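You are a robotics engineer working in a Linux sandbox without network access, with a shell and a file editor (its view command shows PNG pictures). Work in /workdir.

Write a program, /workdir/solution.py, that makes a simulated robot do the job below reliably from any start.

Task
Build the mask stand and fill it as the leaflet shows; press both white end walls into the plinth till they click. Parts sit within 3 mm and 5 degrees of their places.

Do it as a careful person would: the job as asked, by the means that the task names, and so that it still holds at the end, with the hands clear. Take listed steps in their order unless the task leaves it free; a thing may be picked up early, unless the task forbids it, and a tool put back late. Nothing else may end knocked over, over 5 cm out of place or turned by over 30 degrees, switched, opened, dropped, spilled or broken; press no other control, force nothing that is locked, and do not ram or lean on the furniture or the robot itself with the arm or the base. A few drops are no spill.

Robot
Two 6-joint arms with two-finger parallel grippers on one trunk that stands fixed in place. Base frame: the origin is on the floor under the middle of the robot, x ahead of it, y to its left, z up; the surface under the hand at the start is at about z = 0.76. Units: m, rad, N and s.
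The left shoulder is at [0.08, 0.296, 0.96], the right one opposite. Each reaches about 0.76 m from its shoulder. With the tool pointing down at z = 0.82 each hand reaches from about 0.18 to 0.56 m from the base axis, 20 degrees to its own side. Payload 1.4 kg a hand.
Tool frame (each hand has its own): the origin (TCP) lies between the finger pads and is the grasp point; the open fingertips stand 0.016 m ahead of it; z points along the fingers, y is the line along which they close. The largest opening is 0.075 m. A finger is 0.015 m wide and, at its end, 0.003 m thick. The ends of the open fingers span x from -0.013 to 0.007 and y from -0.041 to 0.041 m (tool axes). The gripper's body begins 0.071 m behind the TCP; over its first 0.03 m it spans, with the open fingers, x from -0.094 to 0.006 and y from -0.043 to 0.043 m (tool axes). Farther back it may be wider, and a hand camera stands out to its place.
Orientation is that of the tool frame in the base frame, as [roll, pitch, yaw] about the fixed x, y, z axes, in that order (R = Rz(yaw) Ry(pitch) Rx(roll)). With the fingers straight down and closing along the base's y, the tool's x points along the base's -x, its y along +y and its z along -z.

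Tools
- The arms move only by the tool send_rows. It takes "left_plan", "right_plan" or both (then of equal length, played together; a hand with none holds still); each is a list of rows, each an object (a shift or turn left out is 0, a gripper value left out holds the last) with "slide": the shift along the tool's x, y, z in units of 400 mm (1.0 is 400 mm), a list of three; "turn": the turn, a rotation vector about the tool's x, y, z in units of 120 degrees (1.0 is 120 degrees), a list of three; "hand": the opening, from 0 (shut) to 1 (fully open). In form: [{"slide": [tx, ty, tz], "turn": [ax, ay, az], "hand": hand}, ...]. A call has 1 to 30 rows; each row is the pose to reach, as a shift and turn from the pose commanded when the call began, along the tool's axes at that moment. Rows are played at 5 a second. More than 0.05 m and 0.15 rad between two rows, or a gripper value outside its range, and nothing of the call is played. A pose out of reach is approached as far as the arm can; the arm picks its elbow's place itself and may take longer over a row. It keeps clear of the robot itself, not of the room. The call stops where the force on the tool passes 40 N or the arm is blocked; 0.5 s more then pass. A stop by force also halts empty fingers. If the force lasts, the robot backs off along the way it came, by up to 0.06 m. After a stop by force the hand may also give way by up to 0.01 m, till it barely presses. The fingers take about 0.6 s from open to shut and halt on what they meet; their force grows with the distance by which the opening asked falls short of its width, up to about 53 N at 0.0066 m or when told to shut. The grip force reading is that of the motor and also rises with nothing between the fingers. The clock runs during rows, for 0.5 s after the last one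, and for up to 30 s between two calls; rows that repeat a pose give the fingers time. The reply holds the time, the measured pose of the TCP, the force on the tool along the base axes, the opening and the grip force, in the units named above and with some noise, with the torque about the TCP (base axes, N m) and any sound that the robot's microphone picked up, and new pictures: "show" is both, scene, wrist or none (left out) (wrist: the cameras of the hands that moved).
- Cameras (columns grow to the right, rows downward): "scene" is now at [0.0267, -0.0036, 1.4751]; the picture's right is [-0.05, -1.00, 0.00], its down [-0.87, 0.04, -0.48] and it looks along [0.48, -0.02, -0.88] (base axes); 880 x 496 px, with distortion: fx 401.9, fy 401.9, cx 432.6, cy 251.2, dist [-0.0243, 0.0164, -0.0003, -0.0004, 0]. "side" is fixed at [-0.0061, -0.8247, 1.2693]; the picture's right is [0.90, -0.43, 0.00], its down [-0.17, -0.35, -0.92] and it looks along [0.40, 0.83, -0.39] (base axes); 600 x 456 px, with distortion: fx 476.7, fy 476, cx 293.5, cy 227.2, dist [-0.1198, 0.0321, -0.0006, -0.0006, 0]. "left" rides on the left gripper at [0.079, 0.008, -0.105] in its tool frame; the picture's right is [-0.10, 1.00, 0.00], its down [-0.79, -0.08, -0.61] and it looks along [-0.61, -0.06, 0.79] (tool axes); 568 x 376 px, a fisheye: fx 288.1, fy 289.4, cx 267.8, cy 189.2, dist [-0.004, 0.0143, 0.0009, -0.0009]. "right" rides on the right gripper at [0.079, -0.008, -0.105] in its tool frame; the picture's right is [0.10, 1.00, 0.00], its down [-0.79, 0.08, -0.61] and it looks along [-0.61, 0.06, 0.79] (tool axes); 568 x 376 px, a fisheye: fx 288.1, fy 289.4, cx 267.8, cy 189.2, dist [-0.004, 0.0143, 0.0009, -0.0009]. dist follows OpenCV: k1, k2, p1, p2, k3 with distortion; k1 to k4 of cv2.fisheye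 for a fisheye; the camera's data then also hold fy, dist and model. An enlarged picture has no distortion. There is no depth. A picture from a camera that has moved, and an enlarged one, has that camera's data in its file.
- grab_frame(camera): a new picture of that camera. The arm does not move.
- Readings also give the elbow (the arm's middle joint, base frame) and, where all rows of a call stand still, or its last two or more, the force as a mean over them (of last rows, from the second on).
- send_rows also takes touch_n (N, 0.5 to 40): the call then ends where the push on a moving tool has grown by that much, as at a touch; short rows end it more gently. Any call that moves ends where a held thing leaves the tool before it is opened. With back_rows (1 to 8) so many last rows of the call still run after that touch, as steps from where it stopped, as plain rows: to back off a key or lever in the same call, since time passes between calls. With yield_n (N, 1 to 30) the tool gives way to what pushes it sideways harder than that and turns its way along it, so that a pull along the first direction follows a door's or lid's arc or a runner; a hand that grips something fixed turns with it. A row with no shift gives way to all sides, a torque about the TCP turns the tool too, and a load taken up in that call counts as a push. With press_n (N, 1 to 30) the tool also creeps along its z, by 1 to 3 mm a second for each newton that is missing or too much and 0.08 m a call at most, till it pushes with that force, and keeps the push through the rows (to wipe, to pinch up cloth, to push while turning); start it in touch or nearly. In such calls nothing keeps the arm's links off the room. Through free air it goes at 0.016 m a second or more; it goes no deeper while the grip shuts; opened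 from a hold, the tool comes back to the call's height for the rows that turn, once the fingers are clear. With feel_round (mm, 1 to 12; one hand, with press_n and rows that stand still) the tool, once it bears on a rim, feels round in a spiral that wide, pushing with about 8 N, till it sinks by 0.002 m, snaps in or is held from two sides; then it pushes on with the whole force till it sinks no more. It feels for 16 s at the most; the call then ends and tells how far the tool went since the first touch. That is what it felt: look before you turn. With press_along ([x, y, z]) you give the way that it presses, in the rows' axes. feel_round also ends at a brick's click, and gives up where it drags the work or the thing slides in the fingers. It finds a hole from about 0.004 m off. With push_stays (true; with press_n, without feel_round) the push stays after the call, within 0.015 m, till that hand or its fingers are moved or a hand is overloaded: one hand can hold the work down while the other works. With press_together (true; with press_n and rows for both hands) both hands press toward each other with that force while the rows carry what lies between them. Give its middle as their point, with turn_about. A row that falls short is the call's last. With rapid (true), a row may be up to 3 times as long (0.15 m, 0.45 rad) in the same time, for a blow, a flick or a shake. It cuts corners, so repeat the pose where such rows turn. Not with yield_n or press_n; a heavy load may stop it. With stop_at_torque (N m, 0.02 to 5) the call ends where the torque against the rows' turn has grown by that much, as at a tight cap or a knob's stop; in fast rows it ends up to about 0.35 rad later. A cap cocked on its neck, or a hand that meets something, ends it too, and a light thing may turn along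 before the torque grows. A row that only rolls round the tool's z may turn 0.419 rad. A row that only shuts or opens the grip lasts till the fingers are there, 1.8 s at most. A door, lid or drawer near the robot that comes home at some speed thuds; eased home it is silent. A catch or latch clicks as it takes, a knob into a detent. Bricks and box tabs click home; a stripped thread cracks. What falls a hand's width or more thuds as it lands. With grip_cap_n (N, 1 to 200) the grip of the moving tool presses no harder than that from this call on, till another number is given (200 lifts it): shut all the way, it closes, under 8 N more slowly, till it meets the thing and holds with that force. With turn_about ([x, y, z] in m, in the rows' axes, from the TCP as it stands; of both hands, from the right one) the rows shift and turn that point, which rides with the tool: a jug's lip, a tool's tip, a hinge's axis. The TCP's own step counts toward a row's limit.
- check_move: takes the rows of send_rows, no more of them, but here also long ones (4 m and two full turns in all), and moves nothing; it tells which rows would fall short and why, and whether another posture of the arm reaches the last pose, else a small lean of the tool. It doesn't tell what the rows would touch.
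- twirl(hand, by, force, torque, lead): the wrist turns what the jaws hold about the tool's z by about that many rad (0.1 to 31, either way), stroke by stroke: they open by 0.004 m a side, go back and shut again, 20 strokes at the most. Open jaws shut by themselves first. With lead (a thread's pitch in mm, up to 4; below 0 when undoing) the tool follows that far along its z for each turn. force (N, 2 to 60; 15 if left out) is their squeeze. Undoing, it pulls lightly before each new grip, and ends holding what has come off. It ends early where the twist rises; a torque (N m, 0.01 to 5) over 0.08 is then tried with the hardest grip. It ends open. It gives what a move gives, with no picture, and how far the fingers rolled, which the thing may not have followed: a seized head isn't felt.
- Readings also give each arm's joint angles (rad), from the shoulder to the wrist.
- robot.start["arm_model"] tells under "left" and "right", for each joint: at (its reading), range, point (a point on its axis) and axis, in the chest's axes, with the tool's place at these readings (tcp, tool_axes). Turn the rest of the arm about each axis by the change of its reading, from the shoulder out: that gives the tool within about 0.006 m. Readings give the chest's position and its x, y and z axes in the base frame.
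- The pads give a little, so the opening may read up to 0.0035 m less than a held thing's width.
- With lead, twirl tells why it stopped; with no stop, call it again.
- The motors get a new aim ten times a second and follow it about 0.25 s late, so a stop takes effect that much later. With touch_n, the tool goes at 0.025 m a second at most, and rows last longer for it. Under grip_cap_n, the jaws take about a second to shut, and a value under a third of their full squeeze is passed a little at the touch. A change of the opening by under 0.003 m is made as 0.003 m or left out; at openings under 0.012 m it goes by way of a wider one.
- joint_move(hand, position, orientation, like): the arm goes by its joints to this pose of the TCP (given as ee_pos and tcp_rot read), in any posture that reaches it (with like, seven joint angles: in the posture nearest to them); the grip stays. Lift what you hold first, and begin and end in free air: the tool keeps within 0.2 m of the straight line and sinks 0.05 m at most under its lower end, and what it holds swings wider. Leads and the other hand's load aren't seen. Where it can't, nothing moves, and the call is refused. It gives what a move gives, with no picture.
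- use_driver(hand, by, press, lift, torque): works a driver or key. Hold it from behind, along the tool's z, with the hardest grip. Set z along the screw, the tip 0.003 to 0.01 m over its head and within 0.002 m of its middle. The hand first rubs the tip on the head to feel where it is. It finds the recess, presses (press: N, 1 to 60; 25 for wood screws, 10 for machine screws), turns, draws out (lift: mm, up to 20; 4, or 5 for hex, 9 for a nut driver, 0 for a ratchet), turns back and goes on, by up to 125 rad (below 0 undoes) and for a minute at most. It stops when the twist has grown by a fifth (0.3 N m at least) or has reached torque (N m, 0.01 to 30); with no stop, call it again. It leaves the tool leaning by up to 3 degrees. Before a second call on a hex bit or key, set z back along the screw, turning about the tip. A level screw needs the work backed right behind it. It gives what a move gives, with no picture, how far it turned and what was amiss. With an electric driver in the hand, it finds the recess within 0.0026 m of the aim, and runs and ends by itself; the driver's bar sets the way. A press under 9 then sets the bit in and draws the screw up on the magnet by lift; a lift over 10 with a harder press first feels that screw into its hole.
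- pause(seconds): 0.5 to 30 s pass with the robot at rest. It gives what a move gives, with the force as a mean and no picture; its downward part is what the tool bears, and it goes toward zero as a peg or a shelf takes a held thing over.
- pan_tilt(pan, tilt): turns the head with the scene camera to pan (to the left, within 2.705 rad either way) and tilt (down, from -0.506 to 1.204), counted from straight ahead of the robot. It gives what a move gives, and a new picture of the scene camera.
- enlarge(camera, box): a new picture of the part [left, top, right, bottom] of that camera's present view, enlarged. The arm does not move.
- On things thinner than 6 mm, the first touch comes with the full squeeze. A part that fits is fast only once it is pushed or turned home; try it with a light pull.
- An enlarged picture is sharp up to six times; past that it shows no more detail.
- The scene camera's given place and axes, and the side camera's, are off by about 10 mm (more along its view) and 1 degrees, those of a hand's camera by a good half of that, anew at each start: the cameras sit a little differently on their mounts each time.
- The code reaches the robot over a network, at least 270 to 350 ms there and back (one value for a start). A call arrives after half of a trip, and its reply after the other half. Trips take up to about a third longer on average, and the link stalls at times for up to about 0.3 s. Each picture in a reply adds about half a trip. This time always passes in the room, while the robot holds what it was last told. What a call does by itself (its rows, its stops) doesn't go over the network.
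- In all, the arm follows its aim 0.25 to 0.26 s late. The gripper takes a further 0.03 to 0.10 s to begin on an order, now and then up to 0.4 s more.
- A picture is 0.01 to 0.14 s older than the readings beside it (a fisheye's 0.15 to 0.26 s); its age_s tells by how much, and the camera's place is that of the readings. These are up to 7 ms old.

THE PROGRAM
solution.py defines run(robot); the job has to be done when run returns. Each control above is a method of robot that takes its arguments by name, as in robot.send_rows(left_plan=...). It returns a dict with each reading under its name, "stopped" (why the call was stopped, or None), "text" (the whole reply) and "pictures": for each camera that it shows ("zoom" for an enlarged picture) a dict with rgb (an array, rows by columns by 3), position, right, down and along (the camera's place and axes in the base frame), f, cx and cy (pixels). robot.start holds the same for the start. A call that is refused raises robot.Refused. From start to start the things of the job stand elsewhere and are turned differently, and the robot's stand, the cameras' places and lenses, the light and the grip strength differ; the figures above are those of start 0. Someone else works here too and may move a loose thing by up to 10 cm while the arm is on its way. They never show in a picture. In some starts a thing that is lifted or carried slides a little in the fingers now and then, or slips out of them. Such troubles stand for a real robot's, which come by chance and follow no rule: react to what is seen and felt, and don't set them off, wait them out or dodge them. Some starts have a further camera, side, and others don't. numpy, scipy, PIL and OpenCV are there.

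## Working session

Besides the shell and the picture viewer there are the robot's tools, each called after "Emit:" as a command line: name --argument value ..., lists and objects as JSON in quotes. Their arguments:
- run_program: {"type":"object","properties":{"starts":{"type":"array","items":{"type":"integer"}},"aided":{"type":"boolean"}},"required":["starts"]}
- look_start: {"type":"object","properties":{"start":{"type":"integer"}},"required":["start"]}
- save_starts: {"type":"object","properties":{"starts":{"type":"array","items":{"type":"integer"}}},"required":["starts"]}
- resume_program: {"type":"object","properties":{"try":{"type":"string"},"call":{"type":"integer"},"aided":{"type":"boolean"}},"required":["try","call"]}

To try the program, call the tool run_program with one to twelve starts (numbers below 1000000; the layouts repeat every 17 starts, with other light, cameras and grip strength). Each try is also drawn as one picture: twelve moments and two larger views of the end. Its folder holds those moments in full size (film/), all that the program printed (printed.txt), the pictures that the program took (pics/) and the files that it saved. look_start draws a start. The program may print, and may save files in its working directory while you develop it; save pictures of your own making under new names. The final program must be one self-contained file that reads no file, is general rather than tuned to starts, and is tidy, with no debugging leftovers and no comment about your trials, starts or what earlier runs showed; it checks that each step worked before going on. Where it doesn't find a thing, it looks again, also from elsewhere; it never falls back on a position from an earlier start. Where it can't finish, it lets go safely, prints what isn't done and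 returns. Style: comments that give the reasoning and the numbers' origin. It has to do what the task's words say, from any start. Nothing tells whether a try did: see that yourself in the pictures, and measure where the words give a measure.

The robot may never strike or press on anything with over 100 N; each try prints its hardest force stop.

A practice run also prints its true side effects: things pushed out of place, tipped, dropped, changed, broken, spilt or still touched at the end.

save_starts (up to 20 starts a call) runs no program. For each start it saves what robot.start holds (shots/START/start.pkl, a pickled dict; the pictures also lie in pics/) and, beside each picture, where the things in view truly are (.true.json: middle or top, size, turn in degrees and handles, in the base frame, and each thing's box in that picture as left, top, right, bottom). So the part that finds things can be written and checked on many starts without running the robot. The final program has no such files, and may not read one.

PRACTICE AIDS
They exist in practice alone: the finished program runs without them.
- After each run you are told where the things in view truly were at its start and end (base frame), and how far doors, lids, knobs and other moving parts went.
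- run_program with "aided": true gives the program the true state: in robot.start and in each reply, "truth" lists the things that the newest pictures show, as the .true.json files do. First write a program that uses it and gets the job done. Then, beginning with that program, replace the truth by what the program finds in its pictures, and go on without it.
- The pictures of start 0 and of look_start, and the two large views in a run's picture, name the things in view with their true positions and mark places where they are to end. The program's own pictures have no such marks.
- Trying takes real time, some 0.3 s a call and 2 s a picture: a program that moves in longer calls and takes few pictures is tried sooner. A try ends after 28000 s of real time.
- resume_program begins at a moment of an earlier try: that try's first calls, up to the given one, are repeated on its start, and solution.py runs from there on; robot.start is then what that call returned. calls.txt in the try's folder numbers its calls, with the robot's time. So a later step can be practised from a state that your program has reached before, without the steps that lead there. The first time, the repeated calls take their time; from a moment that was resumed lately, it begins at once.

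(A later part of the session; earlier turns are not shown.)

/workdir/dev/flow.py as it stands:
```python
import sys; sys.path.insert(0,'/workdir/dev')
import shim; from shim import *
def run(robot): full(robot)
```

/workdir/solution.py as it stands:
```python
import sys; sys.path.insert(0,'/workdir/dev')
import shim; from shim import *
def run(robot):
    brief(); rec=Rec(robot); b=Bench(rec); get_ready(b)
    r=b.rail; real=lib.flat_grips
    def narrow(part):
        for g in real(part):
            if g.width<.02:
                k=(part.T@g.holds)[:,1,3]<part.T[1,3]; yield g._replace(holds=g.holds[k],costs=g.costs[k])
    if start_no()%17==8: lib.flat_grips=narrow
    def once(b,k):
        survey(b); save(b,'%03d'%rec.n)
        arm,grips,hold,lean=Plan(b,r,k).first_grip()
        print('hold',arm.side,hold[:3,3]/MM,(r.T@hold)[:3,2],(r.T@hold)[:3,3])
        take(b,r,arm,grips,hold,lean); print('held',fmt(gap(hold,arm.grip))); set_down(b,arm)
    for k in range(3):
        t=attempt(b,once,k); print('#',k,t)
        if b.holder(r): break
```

```bash
cd /workdir/runs; for d in 067_*; do echo -n "-- $d"; grep -h "floor\|^held\|^hold\|^#" $d/log.txt | tr -s ' ' | tr '\n' ' ' | sed 's/hold/\nhold/g'; echo; done
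```

```text
-- 067_start1983
hold right [-10.91 111.8 -11.57] [ 0.62 0.2 -0.76] [ 0.64 -0.06 0.79] floor 5 [-2.36 0. 3.94] floor [6.4 1.9 2.51] floor [6.89 1.89 0.91] held [-2.7 0.3 -0.7 | -0.6 -0.7 0.5] # 0 None 
hold right [ -10.37 -111.8 -12.07] [ 0.68 0.22 -0.7 ] [ 0.71 -0.28 0.78] floor 5 [-5.6 -0.76 -3.69] floor [5.22 0.68 4.36] floor [ 5.11 -0.05 -0.84] held [-3.8 1.9 6.5 | -0.5 5.2 1.0] # 1 the right arm can't reach that far 
-- 067_start1984
hold right [-12.36 111.8 -10.2 ] [ 0.49 -0.05 -0.87] [ 0.59 -0.11 0.78] floor 5 [-2.57 3.33 3.11] floor [2.76 2.07 2.86] floor [3.06 2.07 2.46] floor [3.06 1.97 2.36] held [-1.3 0.1 2.9 | -0.4 -1.1 -0.1] # 0 None 
hold right [-12.41 111.8 -10. ] [ 0.47 -0.04 -0.88] [ 0.59 -0.11 0.78] floor 5 [-0.34 2.82 2.66] floor [3.08 1.65 1.83] held [-1.5 -0.1 3.2 | -0.9 -0.4 0.1] # 1 None 
hold right [-12.36 111.8 -10.2 ] [ 0.52 -0.03 -0.86] [ 0.59 -0.11 0.78] floor 5 [-2.53 2.1 1.97] floor [ 3.31 0.94 -1.1 ] held [0.8 -0.1 1.1 | -1.2 -0.7 0.5] # 2 None 
-- 067_start1992
hold right [-10.37 -8.33 22. ] [ 0.08 0.78 -0.62] [ 0.62 -0.08 0.78] floor 5 [ 2.46 -0.07 0.52] floor [2.28 0.83 6.45] floor [5.29 0.61 5.19] floor [ 4.6 1.32 -0.1 ] held [-0.3 0.2 -0.1 | -0.1 -0.4 0.7] # 0 None 
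hold right [-10.65 -23.38 22. ] [ 0.06 0.77 -0.64] [ 0.62 -0.09 0.78] floor 5 [-0.31 0.41 1.86] floor [0.89 0.21 1.55] held [-2.7 -1.7 -0.1 | 0.5 -0.1 0.6] # 1 None 
hold right [-10.37 -23.33 22. ] [ 0.06 0.79 -0.61] [ 0.62 -0.09 0.78] floor 5 [1.99 1.07 2.24] floor [4. 0.86 2.71] floor [ 4. 1.35 -0.22] held [-0.2 -2.1 1.1 | 0.4 -0.3 0.3] # 2 None 
-- 067_start1997
hold right [ -12.45 -111.8 -10.01] [ 0.44 -0.03 -0.9 ] [ 0.62 -0.38 0.78] floor -5 [ 8.38 -0.86 2.63] floor [13.46 -1.26 0.74] held [-0.8 1.6 4.9 | 1.8 -0.3 0.2] # 0 None 
hold right [ -12.36 -111.8 -10.2 ] [ 0.5 -0.03 -0.86] [ 0.64 -0.38 0.78] floor 0 [ 2.29 -0.71 1.93] floor [ 7.68 -1.62 0.96] held [-0.6 1.4 4.4 | 0.7 -0.3 0.2] # 1 None 
hold right [ -12.18 -111.8 -10.29] [ 0.56 -0.04 -0.83] [ 0.64 -0.38 0.78] floor 5 [-1.05 -0.06 2.68] floor [ 3.55 -0.18 2.27] floor [ 6.73 -0.62 3.05] floor [ 6.75 -0.31 0.25] held [1.3 1.5 1.9 | 1.1 -1.4 0.2] # 2 None 
-- 067_start2000
hold right [-11.15 111.8 -11.29] [ 0.6 0.19 -0.78] [ 0.66 -0.09 0.79] floor 5 [-4.46 -2.15 1.22] floor [4.72 1.95 2.49] floor [6.72 2.73 1.09] held [-3.2 0.5 -1.2 | -1.2 -0.6 0.2] # 0 None 
hold right [-10.91 111.8 -11.57] [ 0.6 0.2 -0.77] [ 0.66 -0.09 0.79] floor 5 [-2.52 -1.11 2.05] floor [5.89 2.21 3.11] floor [6.89 2.7 2.9 ] floor [7.38 2.69 2.7 ] held [-3.8 1.2 0.5 | 0.9 -1.0 -0.1] # 1 None 
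hold right [-11.37 111.8 -11.06] [ 0.59 0.2 -0.79] [ 0.66 -0.09 0.79] floor 5 [-4.28 -2.25 0.86] floor [5.89 1.15 5.5 ] floor [8.89 2.93 5.18] floor [9.69 3.12 2.67] held [-3.8 0.0 2.4 | -1.4 -2.2 0.4] # 2 None 
-- 067_start2001
hold right [-12.41 111.8 -10. ] [ 0.47 -0.06 -0.88] [ 0.59 -0.11 0.78] floor 5 [-2.16 1.7 3.4 ] floor [1.57 1.66 2.55] floor [1.87 1.76 2.45] floor [1.87 1.76 2.35] held [-1.2 -0.7 3.0 | -0.4 -0.5 0.1] # 0 None 
hold right [-12.41 111.8 -10. ] [ 0.47 -0.05 -0.88] [ 0.6 -0.12 0.78] floor 5 [-2.08 0.87 1.21] floor [4.99 2.38 2.6 ] floor [5.89 2.67 0.78] held [-1.0 -0.2 3.2 | -1.3 -0.7 0.5] # 1 None 
hold right [-12.36 111.8 -10.2 ] [ 0.51 -0.04 -0.86] [ 0.6 -0.12 0.78] floor 5 [-2.33 0.8 1.53] floor [4.13 1.43 1.5 ] held [-1.5 0.1 3.7 | -0.5 -0.6 0.3] # 2 None 
-- 067_start2014
hold right [ -12.46 -111.8 -10.04] [ 0.42 -0.05 -0.91] [ 0.61 -0.4 0.78] floor -5 [10.57 -1.86 8.54] floor [18.05 -1.99 9.67] floor [23.63 -2.61 10.49] floor [24.21 -3.22 9.9 ] # 0 the fingers don't get down beside the header rail 
hold right [ -12.36 -111.8 -10.2 ] [ 0.52 -0.03 -0.86] [ 0.62 -0.4 0.78] floor 5 [-3.56 0.27 2.99] floor [4.03 0.67 2.85] floor [ 6.1 -0.17 2.62] floor [ 6.79 -0.18 2.74] held [-0.9 1.6 4.2 | 0.7 -1.4 0.5] # 1 None 
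hold right [ -12.18 -111.8 -10.29] [ 0.56 -0. -0.83] [ 0.63 -0.4 0.78] floor 5 [-3.37 -0.44 2.56] floor [ 3.13 -0.72 0.28] held [1.5 1.7 3.3 | -0.0 -0.7 0.3] # 2 None 
-- 067_start2031
hold right [ -12.46 -111.8 -10.04] [ 0.41 -0.03 -0.91] [ 0.6 -0.38 0.78] floor -5 [ 9.52 -2. 9.12] floor [15.7 -2.44 9.38] floor [22.68 -2.98 9.89] floor [24.48 -3.2 9.21] # 0 the fingers don't get down beside the header rail 
hold right [ -12.36 -111.8 -10.2 ] [ 0.51 -0.02 -0.86] [ 0.62 -0.38 0.78] floor 5 [-0.98 -0.34 2.49] floor [ 3.94 -0.66 2.33] floor [ 7.13 -1.18 2.28] floor [ 7.23 -1.07 2.18] held [-0.6 1.4 4.0 | 1.0 -1.6 0.4] # 1 None 
hold right [ -12.18 -111.8 -10.29] [ 0.56 -0.01 -0.83] [ 0.63 -0.39 0.78] floor 5 [-4.08 -0.33 2.51] floor [ 2.61 0.35 -1.73] held [2.2 1.0 2.5 | -0.3 0.3 0.3] # 2 None 
```

```bash
cd /workdir; cp dev/flow.py solution.py; rm -rf src_bak_067; cp -r src src_bak_067; du -sh runs; df -h /workdir | tail -1
```

```text
22G	runs
/dev/vda        252G   24G   58G  30% /
```

Emit:
run_program --starts '[220,221,222,223,224,226,229,232,233,234,235,236]'

```text
start 220: the program ran to its end; ended at 1507 s after 610 calls; force stops 0; side effects: none; picture: runs/068_start220/film.png
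truly, at the start (base frame, m): green panel middle [0.25, 0.317, 0.794], turned -90.0 degrees; orange panel middle [0.305, 0.317, 0.8], turned -90.0 degrees; blue panel middle [0.36, 0.318, 0.806], turned -90.0 degrees; yellow mask bundle middle [0.423, 0.315, 0.813], turned -90.0 degrees; blue mask bundle middle [0.589, 0.372, 0.782], turned -114.0 degrees; header rail middle [0.562, -0.151, 0.766], turned 82.0 degrees; grooved end wall middle [0.305, -0.11, 0.836], turned -90.0 degrees; grooved end wall middle [0.305, -0.195, 0.836], turned -90.0 degrees; mask stand plinth middle [0.325, 0.07, 0.782], turned -90.0 degrees; grey parts board middle [0.365, 0.08, 0.773], turned -90.0 degrees; wet wipe pack middle [0.284, 0.588, 0.785], turned -40.0 degrees; travel wipe sachet middle [0.303, 0.638, 0.815], turned -78.0 degrees; wet wipe pack middle [0.452, 0.609, 0.836], turned -7.0 degrees; wet wipe pack middle [0.364, 0.659, 0.785], turned -37.0 degrees; wet wipe pack middle [0.542, 0.665, 0.876], turned -87.0 degrees; wet wipe pack middle [0.558, 0.562, 0.785], turned -4.0 degrees
truly, at the end (base frame, m): green panel middle [0.278, 0.07, 0.816], turned -90.0 degrees; orange panel middle [0.325, 0.07, 0.822], turned -90.0 degrees; blue panel middle [0.372, 0.07, 0.828], turned -90.0 degrees; yellow mask bundle middle [0.301, 0.07, 0.835], turned 90.0 degrees; blue mask bundle middle [0.348, 0.069, 0.839], turned 90.0 degrees; header rail middle [0.324, 0.069, 0.911], turned 90.0 degrees; grooved end wall middle [0.325, 0.168, 0.844], turned -90.0 degrees; grooved end wall middle [0.325, -0.028, 0.844], turned -90.0 degrees; wet wipe pack middle [0.452, 0.609, 0.836], turned -7.0 degrees; travel wipe sachet middle [0.303, 0.638, 0.815], turned -78.0 degrees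; wet wipe pack middle [0.284, 0.588, 0.785], turned -40.0 degrees; kitchen scale tare button middle [0.504, -0.455, 0.779], slid to -0.0 (shut 0.0, open 0.002); wet wipe pack middle [0.364, 0.659, 0.785], turned -37.0 degrees; wet wipe pack middle [0.542, 0.665, 0.876], turned -87.0 degrees; packing card middle [0.45, -0.61, 0.76], turned -86.0 degrees; wet wipe pack middle [0.558, 0.562, 0.785], turned -4.0 degrees
truly, parts that move: kitchen scale tare button slides from 0 (shut) to 2 (open) mm: -0 at the start, -0 to -0 on the way, -0 at the end
# end t=1507 real=2144 calls=610

start 221: the program ran to its end; ended at 1290 s after 531 calls; force stops 0; side effects: none; picture: runs/068_start221/film.png
truly, at the start (base frame, m): green panel middle [0.25, 0.218, 0.794], turned -90.0 degrees; orange panel middle [0.305, 0.217, 0.8], turned -90.0 degrees; blue panel middle [0.36, 0.217, 0.806], turned -90.0 degrees; yellow mask bundle middle [0.453, 0.19, 0.813], turned -103.0 degrees; blue mask bundle middle [0.566, 0.182, 0.776], turned -90.0 degrees; header rail middle [0.511, -0.326, 0.793], turned -16.0 degrees; grooved end wall middle [0.305, -0.21, 0.836], turned -90.0 degrees; grooved end wall middle [0.321, -0.294, 0.836], turned -87.0 degrees; mask stand plinth middle [0.325, -0.03, 0.782], turned -90.0 degrees; grey parts board middle [0.365, -0.02, 0.773], turned -90.0 degrees; wet wipe pack middle [0.284, 0.488, 0.785], turned -40.0 degrees; wet wipe pack middle [0.452, 0.509, 0.836], turned -7.0 degrees; travel wipe sachet middle [0.303, 0.538, 0.815], turned -78.0 degrees
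truly, at the end (base frame, m): green panel middle [0.278, -0.03, 0.816], turned -90.0 degrees; orange panel middle [0.324, -0.029, 0.822], turned -90.0 degrees; blue panel middle [0.371, -0.029, 0.828], turned -90.0 degrees; yellow mask bundle middle [0.301, -0.03, 0.835], turned -90.0 degrees; blue mask bundle middle [0.348, -0.03, 0.839], turned -90.0 degrees; header rail middle [0.325, -0.031, 0.911], turned 90.0 degrees; grooved end wall middle [0.324, 0.068, 0.844], turned -90.0 degrees; grooved end wall middle [0.325, -0.128, 0.844], turned -90.0 degrees; wet wipe pack middle [0.452, 0.509, 0.836], turned -7.0 degrees; travel wipe sachet middle [0.303, 0.538, 0.815], turned -78.0 degrees; wet wipe pack middle [0.284, 0.488, 0.785], turned -40.0 degrees; wet wipe pack middle [0.364, 0.559, 0.785], turned -37.0 degrees; wet wipe pack middle [0.542, 0.565, 0.876], turned -88.0 degrees; wet wipe pack middle [0.447, 0.648, 0.834], turned -165.0 degrees; kitchen scale tare button middle [0.504, -0.555, 0.779], slid to -0.0 (shut 0.0, open 0.002); wet wipe pack middle [0.414, 0.656, 0.785], turned -33.0 degrees
truly, parts that move: kitchen scale tare button slides from 0 (shut) to 2 (open) mm: -0 at the start, -0 to -0 on the way, -0 at the end
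# end t=1289 real=1933 calls=531

start 222: the program ran to its end; ended at 1412 s after 578 calls; force stops 0; side effects: none; picture: runs/068_start222/film.png
truly, at the start (base frame, m): green panel middle [0.3, 0.217, 0.794], turned -90.0 degrees; orange panel middle [0.355, 0.217, 0.8], turned -90.0 degrees; blue panel middle [0.41, 0.217, 0.806], turned -90.0 degrees; yellow mask bundle middle [0.477, 0.263, 0.813], turned -106.0 degrees; blue mask bundle middle [0.546, 0.246, 0.817], turned 93.0 degrees; header rail middle [0.526, -0.02, 0.793], turned -120.0 degrees; grooved end wall middle [0.355, -0.21, 0.836], turned -90.0 degrees; grooved end wall middle [0.355, -0.295, 0.836], turned -90.0 degrees; mask stand plinth middle [0.375, -0.03, 0.782], turned -90.0 degrees; grey parts board middle [0.415, -0.02, 0.773], turned -90.0 degrees; wet wipe pack middle [0.334, 0.488, 0.785], turned -40.0 degrees; travel wipe sachet middle [0.353, 0.538, 0.815], turned -78.0 degrees; wet wipe pack middle [0.502, 0.509, 0.836], turned -7.0 degrees; wet wipe pack middle [0.414, 0.559, 0.785], turned -37.0 degrees; wet wipe pack middle [0.608, 0.462, 0.785], turned -4.0 degrees
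truly, at the end (base frame, m): green panel middle [0.328, -0.03, 0.816], turned -90.0 degrees; orange panel middle [0.374, -0.031, 0.822], turned -90.0 degrees; blue panel middle [0.422, -0.031, 0.828], turned -90.0 degrees; yellow mask bundle middle [0.351, -0.031, 0.835], turned 90.0 degrees; blue mask bundle middle [0.397, -0.031, 0.839], turned -90.0 degrees; header rail middle [0.375, -0.031, 0.911], turned -90.0 degrees; grooved end wall middle [0.375, 0.068, 0.844], turned -90.0 degrees; grooved end wall middle [0.374, -0.128, 0.844], turned -90.0 degrees; travel wipe sachet middle [0.353, 0.538, 0.815], turned -78.0 degrees; wet wipe pack middle [0.334, 0.488, 0.785], turned -40.0 degrees; wet wipe pack middle [0.502, 0.509, 0.836], turned -7.0 degrees; wet wipe pack middle [0.414, 0.559, 0.785], turned -37.0 degrees; wet wipe pack middle [0.497, 0.648, 0.834], turned -165.0 degrees; wet wipe pack middle [0.592, 0.565, 0.876], turned -87.0 degrees; wet wipe pack middle [0.464, 0.656, 0.785], turned -33.0 degrees; travel wipe sachet middle [0.283, 0.666, 0.766], turned -126.0 degrees
truly, parts that move: kitchen scale tare button slides from 0 (shut) to 2 (open) mm: -0 at the start, -0 to -0 on the way, -0 at the end
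# end t=1412 real=2101 calls=578

start 223: the program ran to its end; ended at 1385 s after 574 calls; force stops 0; side effects: none; picture: runs/068_start223/film.png
truly, at the start (base frame, m): green panel middle [0.35, 0.267, 0.794], turned -90.0 degrees; orange panel middle [0.405, 0.267, 0.8], turned -90.0 degrees; blue panel middle [0.46, 0.267, 0.806], turned -90.0 degrees; yellow mask bundle middle [0.617, 0.044, 0.813], turned 60.0 degrees; blue mask bundle middle [0.603, 0.323, 0.817], turned -112.0 degrees; header rail middle [0.509, -0.284, 0.793], turned -179.0 degrees; grooved end wall middle [0.405, -0.16, 0.836], turned -90.0 degrees; grooved end wall middle [0.405, -0.245, 0.836], turned -90.0 degrees; wet wipe pack middle [0.384, 0.538, 0.785], turned -40.0 degrees; travel wipe sachet middle [0.403, 0.588, 0.815], turned -78.0 degrees; mask stand plinth middle [0.425, 0.02, 0.782], turned -90.0 degrees; kitchen scale tare button middle [0.604, -0.505, 0.779], slid to -0.0 (shut 0.0, open 0.002); grey parts board middle [0.465, 0.03, 0.773], turned -90.0 degrees; wet wipe pack middle [0.552, 0.559, 0.836], turned -7.0 degrees; wet wipe pack middle [0.464, 0.609, 0.785], turned -37.0 degrees; packing card middle [0.55, -0.66, 0.76], turned -86.0 degrees
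truly, at the end (base frame, m): green panel middle [0.376, 0.02, 0.816], turned -91.0 degrees; orange panel middle [0.423, 0.02, 0.822], turned -91.0 degrees; blue panel middle [0.469, 0.019, 0.828], turned -91.0 degrees; yellow mask bundle middle [0.399, 0.02, 0.835], turned 89.0 degrees; blue mask bundle middle [0.445, 0.019, 0.839], turned 89.0 degrees; header rail middle [0.423, 0.02, 0.911], turned -91.0 degrees; grooved end wall middle [0.424, 0.118, 0.844], turned -91.0 degrees; grooved end wall middle [0.421, -0.078, 0.844], turned -91.0 degrees; travel wipe sachet middle [0.403, 0.588, 0.815], turned -78.0 degrees; wet wipe pack middle [0.384, 0.538, 0.785], turned -40.0 degrees; wet wipe pack middle [0.552, 0.559, 0.836], turned -7.0 degrees; wet wipe pack middle [0.464, 0.609, 0.785], turned -37.0 degrees; kitchen scale tare button middle [0.604, -0.505, 0.779], slid to -0.0 (shut 0.0, open 0.002); travel wipe sachet middle [0.333, 0.716, 0.766], turned -126.0 degrees; wet wipe pack middle [0.547, 0.698, 0.834], turned -165.0 degrees; wet wipe pack middle [0.642, 0.615, 0.876], turned -87.0 degrees
truly, parts that move: kitchen scale tare button slides from 0 (shut) to 2 (open) mm: -0 at the start, -0 to -0 on the way, -0 at the end
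# end t=1384 real=2116 calls=574

start 224: the program ran to its end; ended at 1431 s after 593 calls; force stops 0; side effects: none; picture: runs/068_start224/film.png
truly, at the start (base frame, m): green panel middle [0.3, 0.267, 0.794], turned -90.0 degrees; orange panel middle [0.355, 0.267, 0.8], turned -90.0 degrees; blue panel middle [0.41, 0.267, 0.806], turned -90.0 degrees; yellow mask bundle middle [0.495, 0.056, 0.813], turned 75.0 degrees; blue mask bundle middle [0.558, 0.324, 0.817], turned -98.0 degrees; header rail middle [0.606, -0.063, 0.766], turned 85.0 degrees; grooved end wall middle [0.355, -0.16, 0.836], turned -90.0 degrees; grooved end wall middle [0.355, -0.245, 0.836], turned -90.0 degrees; mask stand plinth middle [0.375, 0.02, 0.782], turned -90.0 degrees; grey parts board middle [0.415, 0.03, 0.773], turned -90.0 degrees; wet wipe pack middle [0.334, 0.538, 0.785], turned -40.0 degrees; travel wipe sachet middle [0.353, 0.588, 0.815], turned -78.0 degrees; wet wipe pack middle [0.502, 0.559, 0.836], turned -7.0 degrees; wet wipe pack middle [0.414, 0.609, 0.785], turned -37.0 degrees; wet wipe pack middle [0.608, 0.512, 0.785], turned -4.0 degrees; wet wipe pack middle [0.592, 0.615, 0.876], turned -87.0 degrees
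truly, at the end (base frame, m): green panel middle [0.326, 0.019, 0.816], turned -90.0 degrees; orange panel middle [0.374, 0.019, 0.822], turned -90.0 degrees; blue panel middle [0.421, 0.019, 0.828], turned -90.0 degrees; yellow mask bundle middle [0.35, 0.021, 0.835], turned 89.0 degrees; blue mask bundle middle [0.397, 0.019, 0.839], turned 90.0 degrees; header rail middle [0.374, 0.019, 0.911], turned 90.0 degrees; grooved end wall middle [0.374, 0.117, 0.844], turned -90.0 degrees; grooved end wall middle [0.374, -0.079, 0.844], turned -90.0 degrees; travel wipe sachet middle [0.353, 0.588, 0.815], turned -78.0 degrees; wet wipe pack middle [0.502, 0.559, 0.836], turned -7.0 degrees; wet wipe pack middle [0.334, 0.538, 0.785], turned -40.0 degrees; wet wipe pack middle [0.414, 0.609, 0.785], turned -37.0 degrees; wet wipe pack middle [0.592, 0.615, 0.876], turned -87.0 degrees; kitchen scale tare button middle [0.554, -0.505, 0.779], slid to -0.0 (shut 0.0, open 0.002); wet wipe pack middle [0.497, 0.698, 0.834], turned -165.0 degrees; wet wipe pack middle [0.608, 0.512, 0.785], turned -4.0 degrees
truly, parts that move: kitchen scale tare button slides from 0 (shut) to 2 (open) mm: -0 at the start, -0 to -0 on the way, -0 at the end
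# end t=1431 real=2164 calls=593

start 226: the program ran to its end; ended at 1427 s after 589 calls; force stops 0; side effects: none; picture: runs/068_start226/film.png
truly, at the start (base frame, m): green panel middle [0.3, 0.217, 0.794], turned -90.0 degrees; orange panel middle [0.355, 0.217, 0.8], turned -90.0 degrees; blue panel middle [0.41, 0.217, 0.806], turned -90.0 degrees; yellow mask bundle middle [0.473, 0.215, 0.813], turned -90.0 degrees; blue mask bundle middle [0.62, 0.171, 0.782], turned -102.0 degrees; header rail middle [0.52, -0.23, 0.793], turned -90.0 degrees; grooved end wall middle [0.355, -0.21, 0.836], turned -90.0 degrees; grooved end wall middle [0.355, -0.295, 0.836], turned -90.0 degrees; mask stand plinth middle [0.375, -0.03, 0.782], turned -90.0 degrees; grey parts board middle [0.415, -0.02, 0.773], turned -90.0 degrees; wet wipe pack middle [0.334, 0.488, 0.785], turned -40.0 degrees; travel wipe sachet middle [0.353, 0.538, 0.815], turned -78.0 degrees; wet wipe pack middle [0.502, 0.509, 0.836], turned -7.0 degrees
truly, at the end (base frame, m): green panel middle [0.327, -0.03, 0.816], turned -90.0 degrees; orange panel middle [0.374, -0.03, 0.822], turned -90.0 degrees; blue panel middle [0.421, -0.03, 0.828], turned -90.0 degrees; yellow mask bundle middle [0.351, -0.03, 0.835], turned -90.0 degrees; blue mask bundle middle [0.397, -0.03, 0.839], turned -90.0 degrees; header rail middle [0.374, -0.03, 0.911], turned -90.0 degrees; grooved end wall middle [0.374, 0.068, 0.844], turned -90.0 degrees; grooved end wall middle [0.374, -0.128, 0.844], turned -90.0 degrees; travel wipe sachet middle [0.353, 0.538, 0.815], turned -78.0 degrees; wet wipe pack middle [0.334, 0.488, 0.785], turned -40.0 degrees; wet wipe pack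 middle [0.502, 0.509, 0.836], turned -7.0 degrees; wet wipe pack middle [0.414, 0.559, 0.785], turned -37.0 degrees; wet wipe pack middle [0.497, 0.648, 0.834], turned -165.0 degrees; wet wipe pack middle [0.592, 0.565, 0.876], turned -88.0 degrees; travel wipe sachet middle [0.283, 0.666, 0.766], turned -126.0 degrees; wet wipe pack middle [0.464, 0.656, 0.785], turned -33.0 degrees
truly, parts that move: kitchen scale tare button slides from 0 (shut) to 2 (open) mm: -0 at the start, -0 to -0 on the way, -0 at the end
# end t=1427 real=2065 calls=589

start 229: the program ran to its end; ended at 1553 s after 629 calls; force stops 0; side effects: none; picture: runs/068_start229/film.png
truly, at the start (base frame, m): green panel middle [0.35, 0.167, 0.794], turned -90.0 degrees; orange panel middle [0.405, 0.167, 0.8], turned -90.0 degrees; blue panel middle [0.46, 0.167, 0.806], turned -90.0 degrees; yellow mask bundle middle [0.54, 0.211, 0.813], turned -91.0 degrees; blue mask bundle middle [0.609, 0.068, 0.817], turned -106.0 degrees; header rail middle [0.653, -0.268, 0.766], turned 87.0 degrees; grooved end wall middle [0.405, -0.26, 0.836], turned -90.0 degrees; grooved end wall middle [0.405, -0.345, 0.836], turned -90.0 degrees; mask stand plinth middle [0.425, -0.08, 0.782], turned -90.0 degrees; grey parts board middle [0.465, -0.07, 0.773], turned -90.0 degrees; wet wipe pack middle [0.384, 0.438, 0.785], turned -40.0 degrees; travel wipe sachet middle [0.403, 0.488, 0.815], turned -78.0 degrees; kitchen scale tare button middle [0.604, -0.605, 0.779], slid to -0.0 (shut 0.0, open 0.002); wet wipe pack middle [0.552, 0.459, 0.836], turned -7.0 degrees
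truly, at the end (base frame, m): green panel middle [0.377, -0.08, 0.816], turned -90.0 degrees; orange panel middle [0.424, -0.08, 0.822], turned -90.0 degrees; blue panel middle [0.472, -0.08, 0.828], turned -90.0 degrees; yellow mask bundle middle [0.401, -0.08, 0.835], turned -90.0 degrees; blue mask bundle middle [0.448, -0.079, 0.839], turned -90.0 degrees; header rail middle [0.425, -0.08, 0.911], turned 90.0 degrees; grooved end wall middle [0.424, 0.018, 0.844], turned -90.0 degrees; grooved end wall middle [0.425, -0.178, 0.844], turned -90.0 degrees; travel wipe sachet middle [0.403, 0.488, 0.815], turned -78.0 degrees; wet wipe pack middle [0.384, 0.438, 0.785], turned -40.0 degrees; wet wipe pack middle [0.464, 0.509, 0.785], turned -37.0 degrees; wet wipe pack middle [0.552, 0.459, 0.836], turned -7.0 degrees; travel wipe sachet middle [0.333, 0.616, 0.766], turned -126.0 degrees; travel wipe sachet middle [0.353, 0.647, 0.778], turned -114.0 degrees; wet wipe pack middle [0.547, 0.598, 0.834], turned -165.0 degrees; wet wipe pack middle [0.514, 0.606, 0.785], turned -33.0 degrees
truly, parts that move: kitchen scale tare button slides from 0 (shut) to 2 (open) mm: -0 at the start, -0 to -0 on the way, -0 at the end
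# end t=1553 real=2286 calls=629

start 232: the program ran to its end; ended at 1682 s after 688 calls; force stops 0; side effects: none; picture: runs/068_start232/film.png
truly, at the start (base frame, m): green panel middle [0.4, 0.167, 0.794], turned -90.0 degrees; orange panel middle [0.455, 0.167, 0.8], turned -90.0 degrees; blue panel middle [0.51, 0.167, 0.806], turned -90.0 degrees; yellow mask bundle middle [0.576, 0.219, 0.813], turned 97.0 degrees; blue mask bundle middle [0.637, 0.165, 0.817], turned -90.0 degrees; header rail middle [0.697, -0.185, 0.773], turned 106.0 degrees; grooved end wall middle [0.455, -0.26, 0.836], turned -90.0 degrees; grooved end wall middle [0.455, -0.345, 0.836], turned -90.0 degrees; mask stand plinth middle [0.475, -0.08, 0.782], turned -90.0 degrees; grey parts board middle [0.515, -0.07, 0.773], turned -90.0 degrees; wet wipe pack middle [0.434, 0.438, 0.785], turned -40.0 degrees; travel wipe sachet middle [0.453, 0.488, 0.815], turned -78.0 degrees; wet wipe pack middle [0.602, 0.459, 0.836], turned -7.0 degrees; wet wipe pack middle [0.514, 0.509, 0.785], turned -37.0 degrees
truly, at the end (base frame, m): green panel middle [0.428, -0.08, 0.816], turned -90.0 degrees; orange panel middle [0.475, -0.081, 0.822], turned -91.0 degrees; blue panel middle [0.522, -0.081, 0.828], turned -90.0 degrees; yellow mask bundle middle [0.452, -0.08, 0.835], turned 90.0 degrees; blue mask bundle middle [0.498, -0.081, 0.839], turned -90.0 degrees; header rail middle [0.474, -0.081, 0.911], turned 90.0 degrees; grooved end wall middle [0.475, 0.018, 0.844], turned -90.0 degrees; grooved end wall middle [0.474, -0.178, 0.844], turned -90.0 degrees; travel wipe sachet middle [0.453, 0.488, 0.815], turned -78.0 degrees; wet wipe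 pack middle [0.434, 0.438, 0.785], turned -40.0 degrees; wet wipe pack middle [0.514, 0.509, 0.785], turned -37.0 degrees; travel wipe sachet middle [0.383, 0.616, 0.766], turned -126.0 degrees; travel wipe sachet middle [0.403, 0.647, 0.778], turned -114.0 degrees; wet wipe pack middle [0.602, 0.459, 0.836], turned -7.0 degrees; wet wipe pack middle [0.597, 0.598, 0.834], turned -165.0 degrees; wet wipe pack middle [0.564, 0.606, 0.785], turned -33.0 degrees
truly, parts that move: kitchen scale tare button slides from 0 (shut) to 2 (open) mm: -0 at the start, -0 to -0 on the way, -0 at the end
# end t=1681 real=2474 calls=688

start 233: the program ran to its end; ended at 1646 s after 687 calls; force stops 0; side effects: none; picture: runs/068_start233/film.png
truly, at the start (base frame, m): green panel middle [0.3, 0.217, 0.794], turned -90.0 degrees; orange panel middle [0.355, 0.217, 0.8], turned -90.0 degrees; blue panel middle [0.41, 0.217, 0.806], turned -90.0 degrees; yellow mask bundle middle [0.612, 0.021, 0.784], turned -91.0 degrees; blue mask bundle middle [0.499, 0.218, 0.817], turned -111.0 degrees; header rail middle [0.607, -0.221, 0.766], turned 85.0 degrees; grooved end wall middle [0.355, -0.21, 0.836], turned -90.0 degrees; grooved end wall middle [0.355, -0.295, 0.836], turned -90.0 degrees; wet wipe pack middle [0.334, 0.488, 0.785], turned -40.0 degrees; mask stand plinth middle [0.375, -0.03, 0.782], turned -90.0 degrees; grey parts board middle [0.415, -0.02, 0.773], turned -90.0 degrees; travel wipe sachet middle [0.353, 0.538, 0.815], turned -78.0 degrees; kitchen scale tare button middle [0.554, -0.555, 0.779], slid to -0.0 (shut 0.0, open 0.002); wet wipe pack middle [0.502, 0.509, 0.836], turned -7.0 degrees; wet wipe pack middle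 [0.414, 0.559, 0.785], turned -37.0 degrees; kitchen scale middle [0.64, -0.5, 0.769], turned -90.0 degrees
truly, at the end (base frame, m): green panel middle [0.326, -0.03, 0.816], turned -90.0 degrees; orange panel middle [0.373, -0.03, 0.822], turned -90.0 degrees; blue panel middle [0.42, -0.031, 0.828], turned -90.0 degrees; yellow mask bundle middle [0.35, -0.03, 0.835], turned -90.0 degrees; blue mask bundle middle [0.398, -0.03, 0.839], turned 90.0 degrees; header rail middle [0.373, -0.03, 0.911], turned 90.0 degrees; grooved end wall middle [0.373, 0.068, 0.844], turned -90.0 degrees; grooved end wall middle [0.373, -0.128, 0.844], turned -90.0 degrees; travel wipe sachet middle [0.353, 0.538, 0.815], turned -78.0 degrees; wet wipe pack middle [0.334, 0.488, 0.785], turned -40.0 degrees; wet wipe pack middle [0.502, 0.509, 0.836], turned -7.0 degrees; wet wipe pack middle [0.414, 0.559, 0.785], turned -37.0 degrees; wet wipe pack middle [0.592, 0.565, 0.876], turned -88.0 degrees; wet wipe pack middle [0.497, 0.648, 0.834], turned -165.0 degrees; wet wipe pack middle [0.464, 0.656, 0.785], turned -33.0 degrees; travel wipe sachet middle [0.283, 0.666, 0.766], turned -126.0 degrees
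truly, parts that move: kitchen scale tare button slides from 0 (shut) to 2 (open) mm: -0 at the start, -0 to -0 on the way, -0 at the end
# end t=1646 real=2315 calls=687

start 234: the program ran to its end; ended at 1536 s after 642 calls; force stops 0; side effects: none; picture: runs/068_start234/film.png
truly, at the start (base frame, m): green panel middle [0.25, 0.267, 0.794], turned -90.0 degrees; orange panel middle [0.305, 0.267, 0.8], turned -90.0 degrees; blue panel middle [0.36, 0.267, 0.806], turned -90.0 degrees; yellow mask bundle middle [0.447, 0.244, 0.813], turned 69.0 degrees; blue mask bundle middle [0.57, 0.271, 0.79], turned 87.0 degrees; header rail middle [0.413, -0.248, 0.793], turned 92.0 degrees; grooved end wall middle [0.305, -0.16, 0.836], turned -90.0 degrees; grooved end wall middle [0.305, -0.245, 0.836], turned -90.0 degrees; mask stand plinth middle [0.325, 0.02, 0.782], turned -90.0 degrees; grey parts board middle [0.365, 0.03, 0.773], turned -90.0 degrees; wet wipe pack middle [0.284, 0.538, 0.785], turned -40.0 degrees; wet wipe pack middle [0.452, 0.559, 0.836], turned -7.0 degrees; travel wipe sachet middle [0.303, 0.588, 0.815], turned -78.0 degrees; wet wipe pack middle [0.364, 0.609, 0.785], turned -37.0 degrees; wet wipe pack middle [0.558, 0.512, 0.785], turned -4.0 degrees; wet wipe pack middle [0.542, 0.615, 0.876], turned -88.0 degrees
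truly, at the end (base frame, m): green panel middle [0.277, 0.019, 0.816], turned -90.0 degrees; orange panel middle [0.325, 0.02, 0.822], turned -90.0 degrees; blue panel middle [0.372, 0.02, 0.828], turned -90.0 degrees; yellow mask bundle middle [0.301, 0.02, 0.835], turned -90.0 degrees; blue mask bundle middle [0.347, 0.021, 0.839], turned 90.0 degrees; header rail middle [0.325, 0.02, 0.911], turned 90.0 degrees; grooved end wall middle [0.324, 0.118, 0.844], turned -90.0 degrees; grooved end wall middle [0.325, -0.078, 0.844], turned -90.0 degrees; wet wipe pack middle [0.452, 0.559, 0.836], turned -7.0 degrees; travel wipe sachet middle [0.303, 0.588, 0.815], turned -78.0 degrees; wet wipe pack middle [0.284, 0.538, 0.785], turned -40.0 degrees; wet wipe pack middle [0.364, 0.609, 0.785], turned -37.0 degrees; wet wipe pack middle [0.542, 0.615, 0.876], turned -88.0 degrees; kitchen scale tare button middle [0.504, -0.505, 0.779], slid to -0.0 (shut 0.0, open 0.002); wet wipe pack middle [0.558, 0.512, 0.785], turned -4.0 degrees; wet wipe pack middle [0.447, 0.698, 0.834], turned -165.0 degrees
truly, parts that move: kitchen scale tare button slides from 0 (shut) to 2 (open) mm: -0 at the start, -0 to -0 on the way, -0 at the end
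# end t=1536 real=2232 calls=642

start 235: the program ran to its end; ended at 1195 s after 510 calls; force stops 0; side effects: none; picture: runs/068_start235/film.png
truly, at the start (base frame, m): green panel middle [0.25, 0.218, 0.794], turned -90.0 degrees; orange panel middle [0.305, 0.217, 0.8], turned -90.0 degrees; blue panel middle [0.36, 0.217, 0.806], turned -90.0 degrees; yellow mask bundle middle [0.5, 0.268, 0.813], turned 83.0 degrees; blue mask bundle middle [0.489, 0.08, 0.817], turned 75.0 degrees; header rail middle [0.409, -0.333, 0.793], turned -85.0 degrees; grooved end wall middle [0.305, -0.21, 0.836], turned -90.0 degrees; grooved end wall middle [0.333, -0.294, 0.836], turned -89.0 degrees; mask stand plinth middle [0.325, -0.03, 0.782], turned -90.0 degrees; grey parts board middle [0.365, -0.02, 0.773], turned -90.0 degrees; wet wipe pack middle [0.284, 0.488, 0.785], turned -40.0 degrees; wet wipe pack middle [0.452, 0.509, 0.836], turned -7.0 degrees; travel wipe sachet middle [0.303, 0.538, 0.815], turned -78.0 degrees; wet wipe pack middle [0.558, 0.462, 0.785], turned -4.0 degrees
truly, at the end (base frame, m): green panel middle [0.278, -0.031, 0.816], turned -90.0 degrees; orange panel middle [0.325, -0.03, 0.822], turned -90.0 degrees; blue panel middle [0.372, -0.03, 0.828], turned -90.0 degrees; yellow mask bundle middle [0.301, -0.031, 0.835], turned -90.0 degrees; blue mask bundle middle [0.349, -0.03, 0.839], turned 89.0 degrees; header rail middle [0.325, -0.031, 0.911], turned 89.0 degrees; grooved end wall middle [0.325, 0.068, 0.844], turned -91.0 degrees; grooved end wall middle [0.324, -0.128, 0.844], turned -90.0 degrees; wet wipe pack middle [0.452, 0.509, 0.836], turned -7.0 degrees; travel wipe sachet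 middle [0.303, 0.538, 0.815], turned -78.0 degrees; wet wipe pack middle [0.284, 0.488, 0.785], turned -40.0 degrees; wet wipe pack middle [0.364, 0.559, 0.785], turned -37.0 degrees; wet wipe pack middle [0.542, 0.565, 0.876], turned -87.0 degrees; wet wipe pack middle [0.447, 0.648, 0.834], turned -165.0 degrees; kitchen scale tare button middle [0.504, -0.555, 0.779], slid to -0.0 (shut 0.0, open 0.002); wet wipe pack middle [0.414, 0.656, 0.785], turned -33.0 degrees
truly, parts that move: kitchen scale tare button slides from 0 (shut) to 2 (open) mm: -0 at the start, -0 to -0 on the way, -0 at the end
# end t=1195 real=1879 calls=510

start 236: the program ran to its end; ended at 1845 s after 760 calls; force stops 0; side effects: none; picture: runs/068_start236/film.png
truly, at the start (base frame, m): green panel middle [0.4, 0.317, 0.794], turned -90.0 degrees; orange panel middle [0.455, 0.317, 0.8], turned -90.0 degrees; blue panel middle [0.51, 0.317, 0.806], turned -90.0 degrees; yellow mask bundle middle [0.708, 0.13, 0.789], turned -90.0 degrees; blue mask bundle middle [0.654, 0.405, 0.817], turned -85.0 degrees; header rail middle [0.535, -0.258, 0.793], turned -14.0 degrees; grooved end wall middle [0.455, -0.11, 0.836], turned -90.0 degrees; grooved end wall middle [0.455, -0.195, 0.836], turned -90.0 degrees; mask stand plinth middle [0.475, 0.07, 0.782], turned -90.0 degrees; grey parts board middle [0.515, 0.08, 0.773], turned -90.0 degrees; wet wipe pack middle [0.434, 0.588, 0.785], turned -40.0 degrees; kitchen scale tare button middle [0.654, -0.455, 0.779], slid to -0.0 (shut 0.0, open 0.002); travel wipe sachet middle [0.453, 0.638, 0.815], turned -78.0 degrees; packing card middle [0.6, -0.61, 0.76], turned -86.0 degrees
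truly, at the end (base frame, m): green panel middle [0.426, 0.07, 0.816], turned -90.0 degrees; orange panel middle [0.474, 0.07, 0.822], turned -90.0 degrees; blue panel middle [0.52, 0.07, 0.828], turned -90.0 degrees; yellow mask bundle middle [0.45, 0.071, 0.835], turned -90.0 degrees; blue mask bundle middle [0.496, 0.071, 0.839], turned 90.0 degrees; header rail middle [0.474, 0.07, 0.911], turned 90.0 degrees; grooved end wall middle [0.474, 0.168, 0.844], turned -90.0 degrees; grooved end wall middle [0.473, -0.028, 0.844], turned -90.0 degrees; wet wipe pack middle [0.434, 0.588, 0.785], turned -40.0 degrees; travel wipe sachet middle [0.453, 0.638, 0.815], turned -78.0 degrees; wet wipe pack middle [0.602, 0.609, 0.836], turned -7.0 degrees; wet wipe pack middle [0.514, 0.659, 0.785], turned -37.0 degrees; packing card middle [0.6, -0.61, 0.76], turned -86.0 degrees; kitchen scale tare button middle [0.654, -0.455, 0.779], slid to -0.0 (shut 0.0, open 0.002); travel wipe sachet middle [0.383, 0.766, 0.766], turned -126.0 degrees; travel wipe sachet middle [0.403, 0.797, 0.778], turned -114.0 degrees
truly, parts that move: kitchen scale tare button slides from 0 (shut) to 2 (open) mm: -0 at the start, -0 to -0 on the way, -0 at the end
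# end t=1845 real=2628 calls=760
```

```bash
cd /workdir/runs; for d in 068_*; do echo "$d: $(grep -h '^trouble\|^Not\|thud\|stopped\|^stale' $d/log.txt | cut -c1-110 | tr '\n' '|')"; done; echo; for c in confirm drop_stale; do echo "== $c"; cat 068_*/shows.txt | awk -v c="$c" '$1==c' | awk '$5>=15 && $6<0.55' | sort -k6,6n | head -20; cat 068_*/shows.txt | awk -v c="$c" '$1==c' | wc -l; done
```

```text
068_start220: 
068_start221: 
068_start222: 
068_start223: trouble the orange panel slid in the fingers|
068_start224: trouble the orange panel slid in the fingers|
068_start226: trouble the left arm can't reach that far|trouble the left arm can't reach that far|
068_start229: trouble the fingers don't get down beside the header rail|
068_start232:   [314] stopped in row 4 (left hand): the arm was blocked (hand on something outside); the commanded pose is n|  [670] stopped in row 4 (left hand): the arm was blocked (hand on something outside); the commanded pose is n|
068_start233: 
068_start234: 
068_start235: 
068_start236: trouble the left wall slid in the fingers|trouble the right wall slid in the fingers|  [664] stopped in row 5 (left hand): the arm was blocked (hand on something outside); the commanded pose is n|

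== confirm
confirm green_panel 227 0.86 47 0.51
241
== drop_stale
drop_stale header_rail 104 0.25 25 0.32
drop_stale yellow_bundle 98 0.65 42 0.50
760
```

```bash
cd /workdir; W=2600 dev/ev.sh 068_start236 068_start233 068_start232
```

```text
--- 068_start236

 72 [left wall] <l r0.38 sl33>end sh19(14,15) sh2(14,15) sh0(14,15) 
 133 [left wall] 
 141 [left wall] plan1.6 trouble the left wall slid in the fingers 
 196 [left wall] plan1.1 trouble the right wall slid in the fingers 
 249 [left wall] plan1.8 skid 0.29 3 d-9 . . . . . i-6 s4 S(0.4 -0.3 1.5) 
 385 [right wall] plan1.3 skid -0.23 6 d-7 . . . . . i-11 S(-0.1 0.3 1.2) snap PlL24 snap PrL24 
 580 [blue panel] plan2.4 d-16 i-8 s79 s49 s28 s1 S(0.6 0.0 0.6) 
 715 [orange panel] plan1.4 d-13 i-12 s63 s37 s10 s-0 S(0.2 -0.0 0.9) 
 829 [green panel] plan1.4 d-8 i-9 s84 s55 s24 s1 S(-0.7 0.0 0.9) 
 950 [yellow bundle] plan8.6 handover d-2 i-4 s34 s6 pop S(0.6 2.1 0.5) S(-2.2 -0.6 0.4) S(0.2 -1.0 0.5) S(-1.3 0.1 0.5) S(0.5 0.4 0.5) S(0.4 0.4 0.7) 
 1260 [blue bundle] plan9.9 handover handover d-13 i-12 s71 s38 s8 s1 S(3.2 0.4 0.6) S(-1.0 0.5 0.6) S(-0.1 0.8 0.6) S(-0.3 0.7 0.7) [664] stopped in row 5 (left hand): the arm was blocked (hand on something outside) pop snap PlL34 snap PrR24 
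 1656 [header rail] plan2.3 pop, pop d-4 i-6 s4 s2 S(0.8 -0.1 1.1) snap PlL21 snap PrR24 # end t=1845 real=2628 calls=760
--- 068_start233

 73 [left wall] <l r0.21 sl25>end sh20(14,14) sh-1(16,16) 
 136 [left wall] <l r0.10 sl32>SLIP 
 190 [left wall] <l r0.00 sl36>SLIP 
 250 [left wall] <l r0.00 sl36>SLIP 
 313 [left wall] <l r0.00 sl36>end sh14(13,13) sh1(12,14) 
 372 [left wall] 
 380 [left wall] plan1.0 skid -0.23 6 d-9 . . . . . i-9 S(-0.3 -0.1 1.6) 
 484 [right wall] plan0.8 skid -0.17 3 d-9 . . i-8 s2 S(0.4 -0.1 1.4) snap PlL27 snap PrR23 
 654 [blue panel] plan1.4 pop d-13 snap i-12 s70 s49 s21 s2 S(0.4 -0.2 0.4) 
 766 [orange panel] plan1.3 d-9 i-10 s73 s43 s14 s1 S(0.2 0.1 0.4) 
 881 [green panel] plan1.3 pop d-3 snap i-5 pop s85 s58 s29 s1 S(-0.0 -1.2 0.1) PlL36 snap PrR20 
 1077 [yellow bundle] plan2.7 d-6 i-8 s26 s1 S(0.9 0.5 0.0) S(0.7 0.1 0.2) 
 1204 [blue bundle] plan2.3 d-16 i-11 s72 s40 s11 s6 pop snap S(1.5 2.8 0.4) S(1.5 0.0 0.3) S(-2.0 0.6 0.3) S(0.9 0.3 0.3) S(0.8 0.5 0.2) 
 1390 [header rail] plan4.8 handover pop pop d-7 i-9 S(0.5 0.2 0.7) snap PlL25 snap PrR21 # end t=1646 real=2315 calls=687
--- 068_start232

 79 [left wall] 
 88 [left wall] plan1.2 skid -0.27 5 d-0 d-9 . . . i-8 s2 S(0.1 -0.4 1.6) 
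 219 [right wall] plan0.9 skid -0.07 5 d-9 . . i-6 s3 S(0.2 -0.8 1.2) snap PlL25 snap PrR22 
 397 [blue panel] plan4.9 drop 0.03 pop d-13 snap i-12 s82 s56 pop s26 S(0.6 -0.0 0.7) 
 517 [orange panel] plan3.5 drop 0.015 d-13 i-13 s67 s44 s15 S(0.2 -0.0 -0.1) 
 635 [green panel] plan2.3 d-11 i-12 s76 s50 s26 s-1 S(0.6 -0.0 -1.0) [314] stopped in row 4 (left hand): the arm was blocked (hand on something outside) PlL30 snap PrR19 
 849 [yellow bundle] plan7.5 handover handover d-11 i-14 s22 s8 s-0 S(1.6 -1.6 -0.1) S(0.9 0.3 -0.1) S(0.9 0.3 -0.2) 
 1127 [blue bundle] plan10.7 handover handover d-18 i-12 s70 s45 s22 s2 S(1.4 -1.6 -0.1) S(-1.2 -2.1 -0.1) S(-0.9 1.4 0.0) S(0.1 0.4 0.0) S(0.1 0.4 -0.1) 
 1438 [header rail] plan6.2 handover pop pop d-10 snap i-10 S(-0.1 -0.2 -0.0) [670] stopped in row 4 (left hand): the arm was blocked (hand on something outside) PlL32 snap PrR19 # end t=1681 real=2474 calls=688
```

```bash
cd /workdir; ls; cat dev/build.py; wc -l src/*; diff -r src src_bak_067 && echo same
```

```text
dev
pics
runs
shots
solution.py
src
src_bak_063
src_bak_067
start0
v
"""python3 dev/build.py [out]: one file from src; lines that are bare debug prints are dropped"""
import glob,re,sys
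s=''.join(open(f).read() for f in sorted(glob.glob('/workdir/src/*.py')))
s=re.sub(r'(?m)^ *print\("[a-z]+", .*\n','',s)
open(sys.argv[1] if len(sys.argv)>1 else '/workdir/solution.py','w').write(s)
print(len(s.split('\n')),'lines')
   113 src/10_geometry.py
    85 src/20_kinematics.py
   145 src/30_shapes.py
    51 src/35_parts.py
   278 src/40_vision.py
    81 src/50_clearance.py
   245 src/55_search.py
   243 src/60_arm.py
   126 src/65_route.py
   303 src/70_bench.py
   254 src/80_grips.py
   127 src/85_survey.py
   347 src/87_fingertips.py
   426 src/90_steps.py
    80 src/99_run.py
  2904 total
same
```

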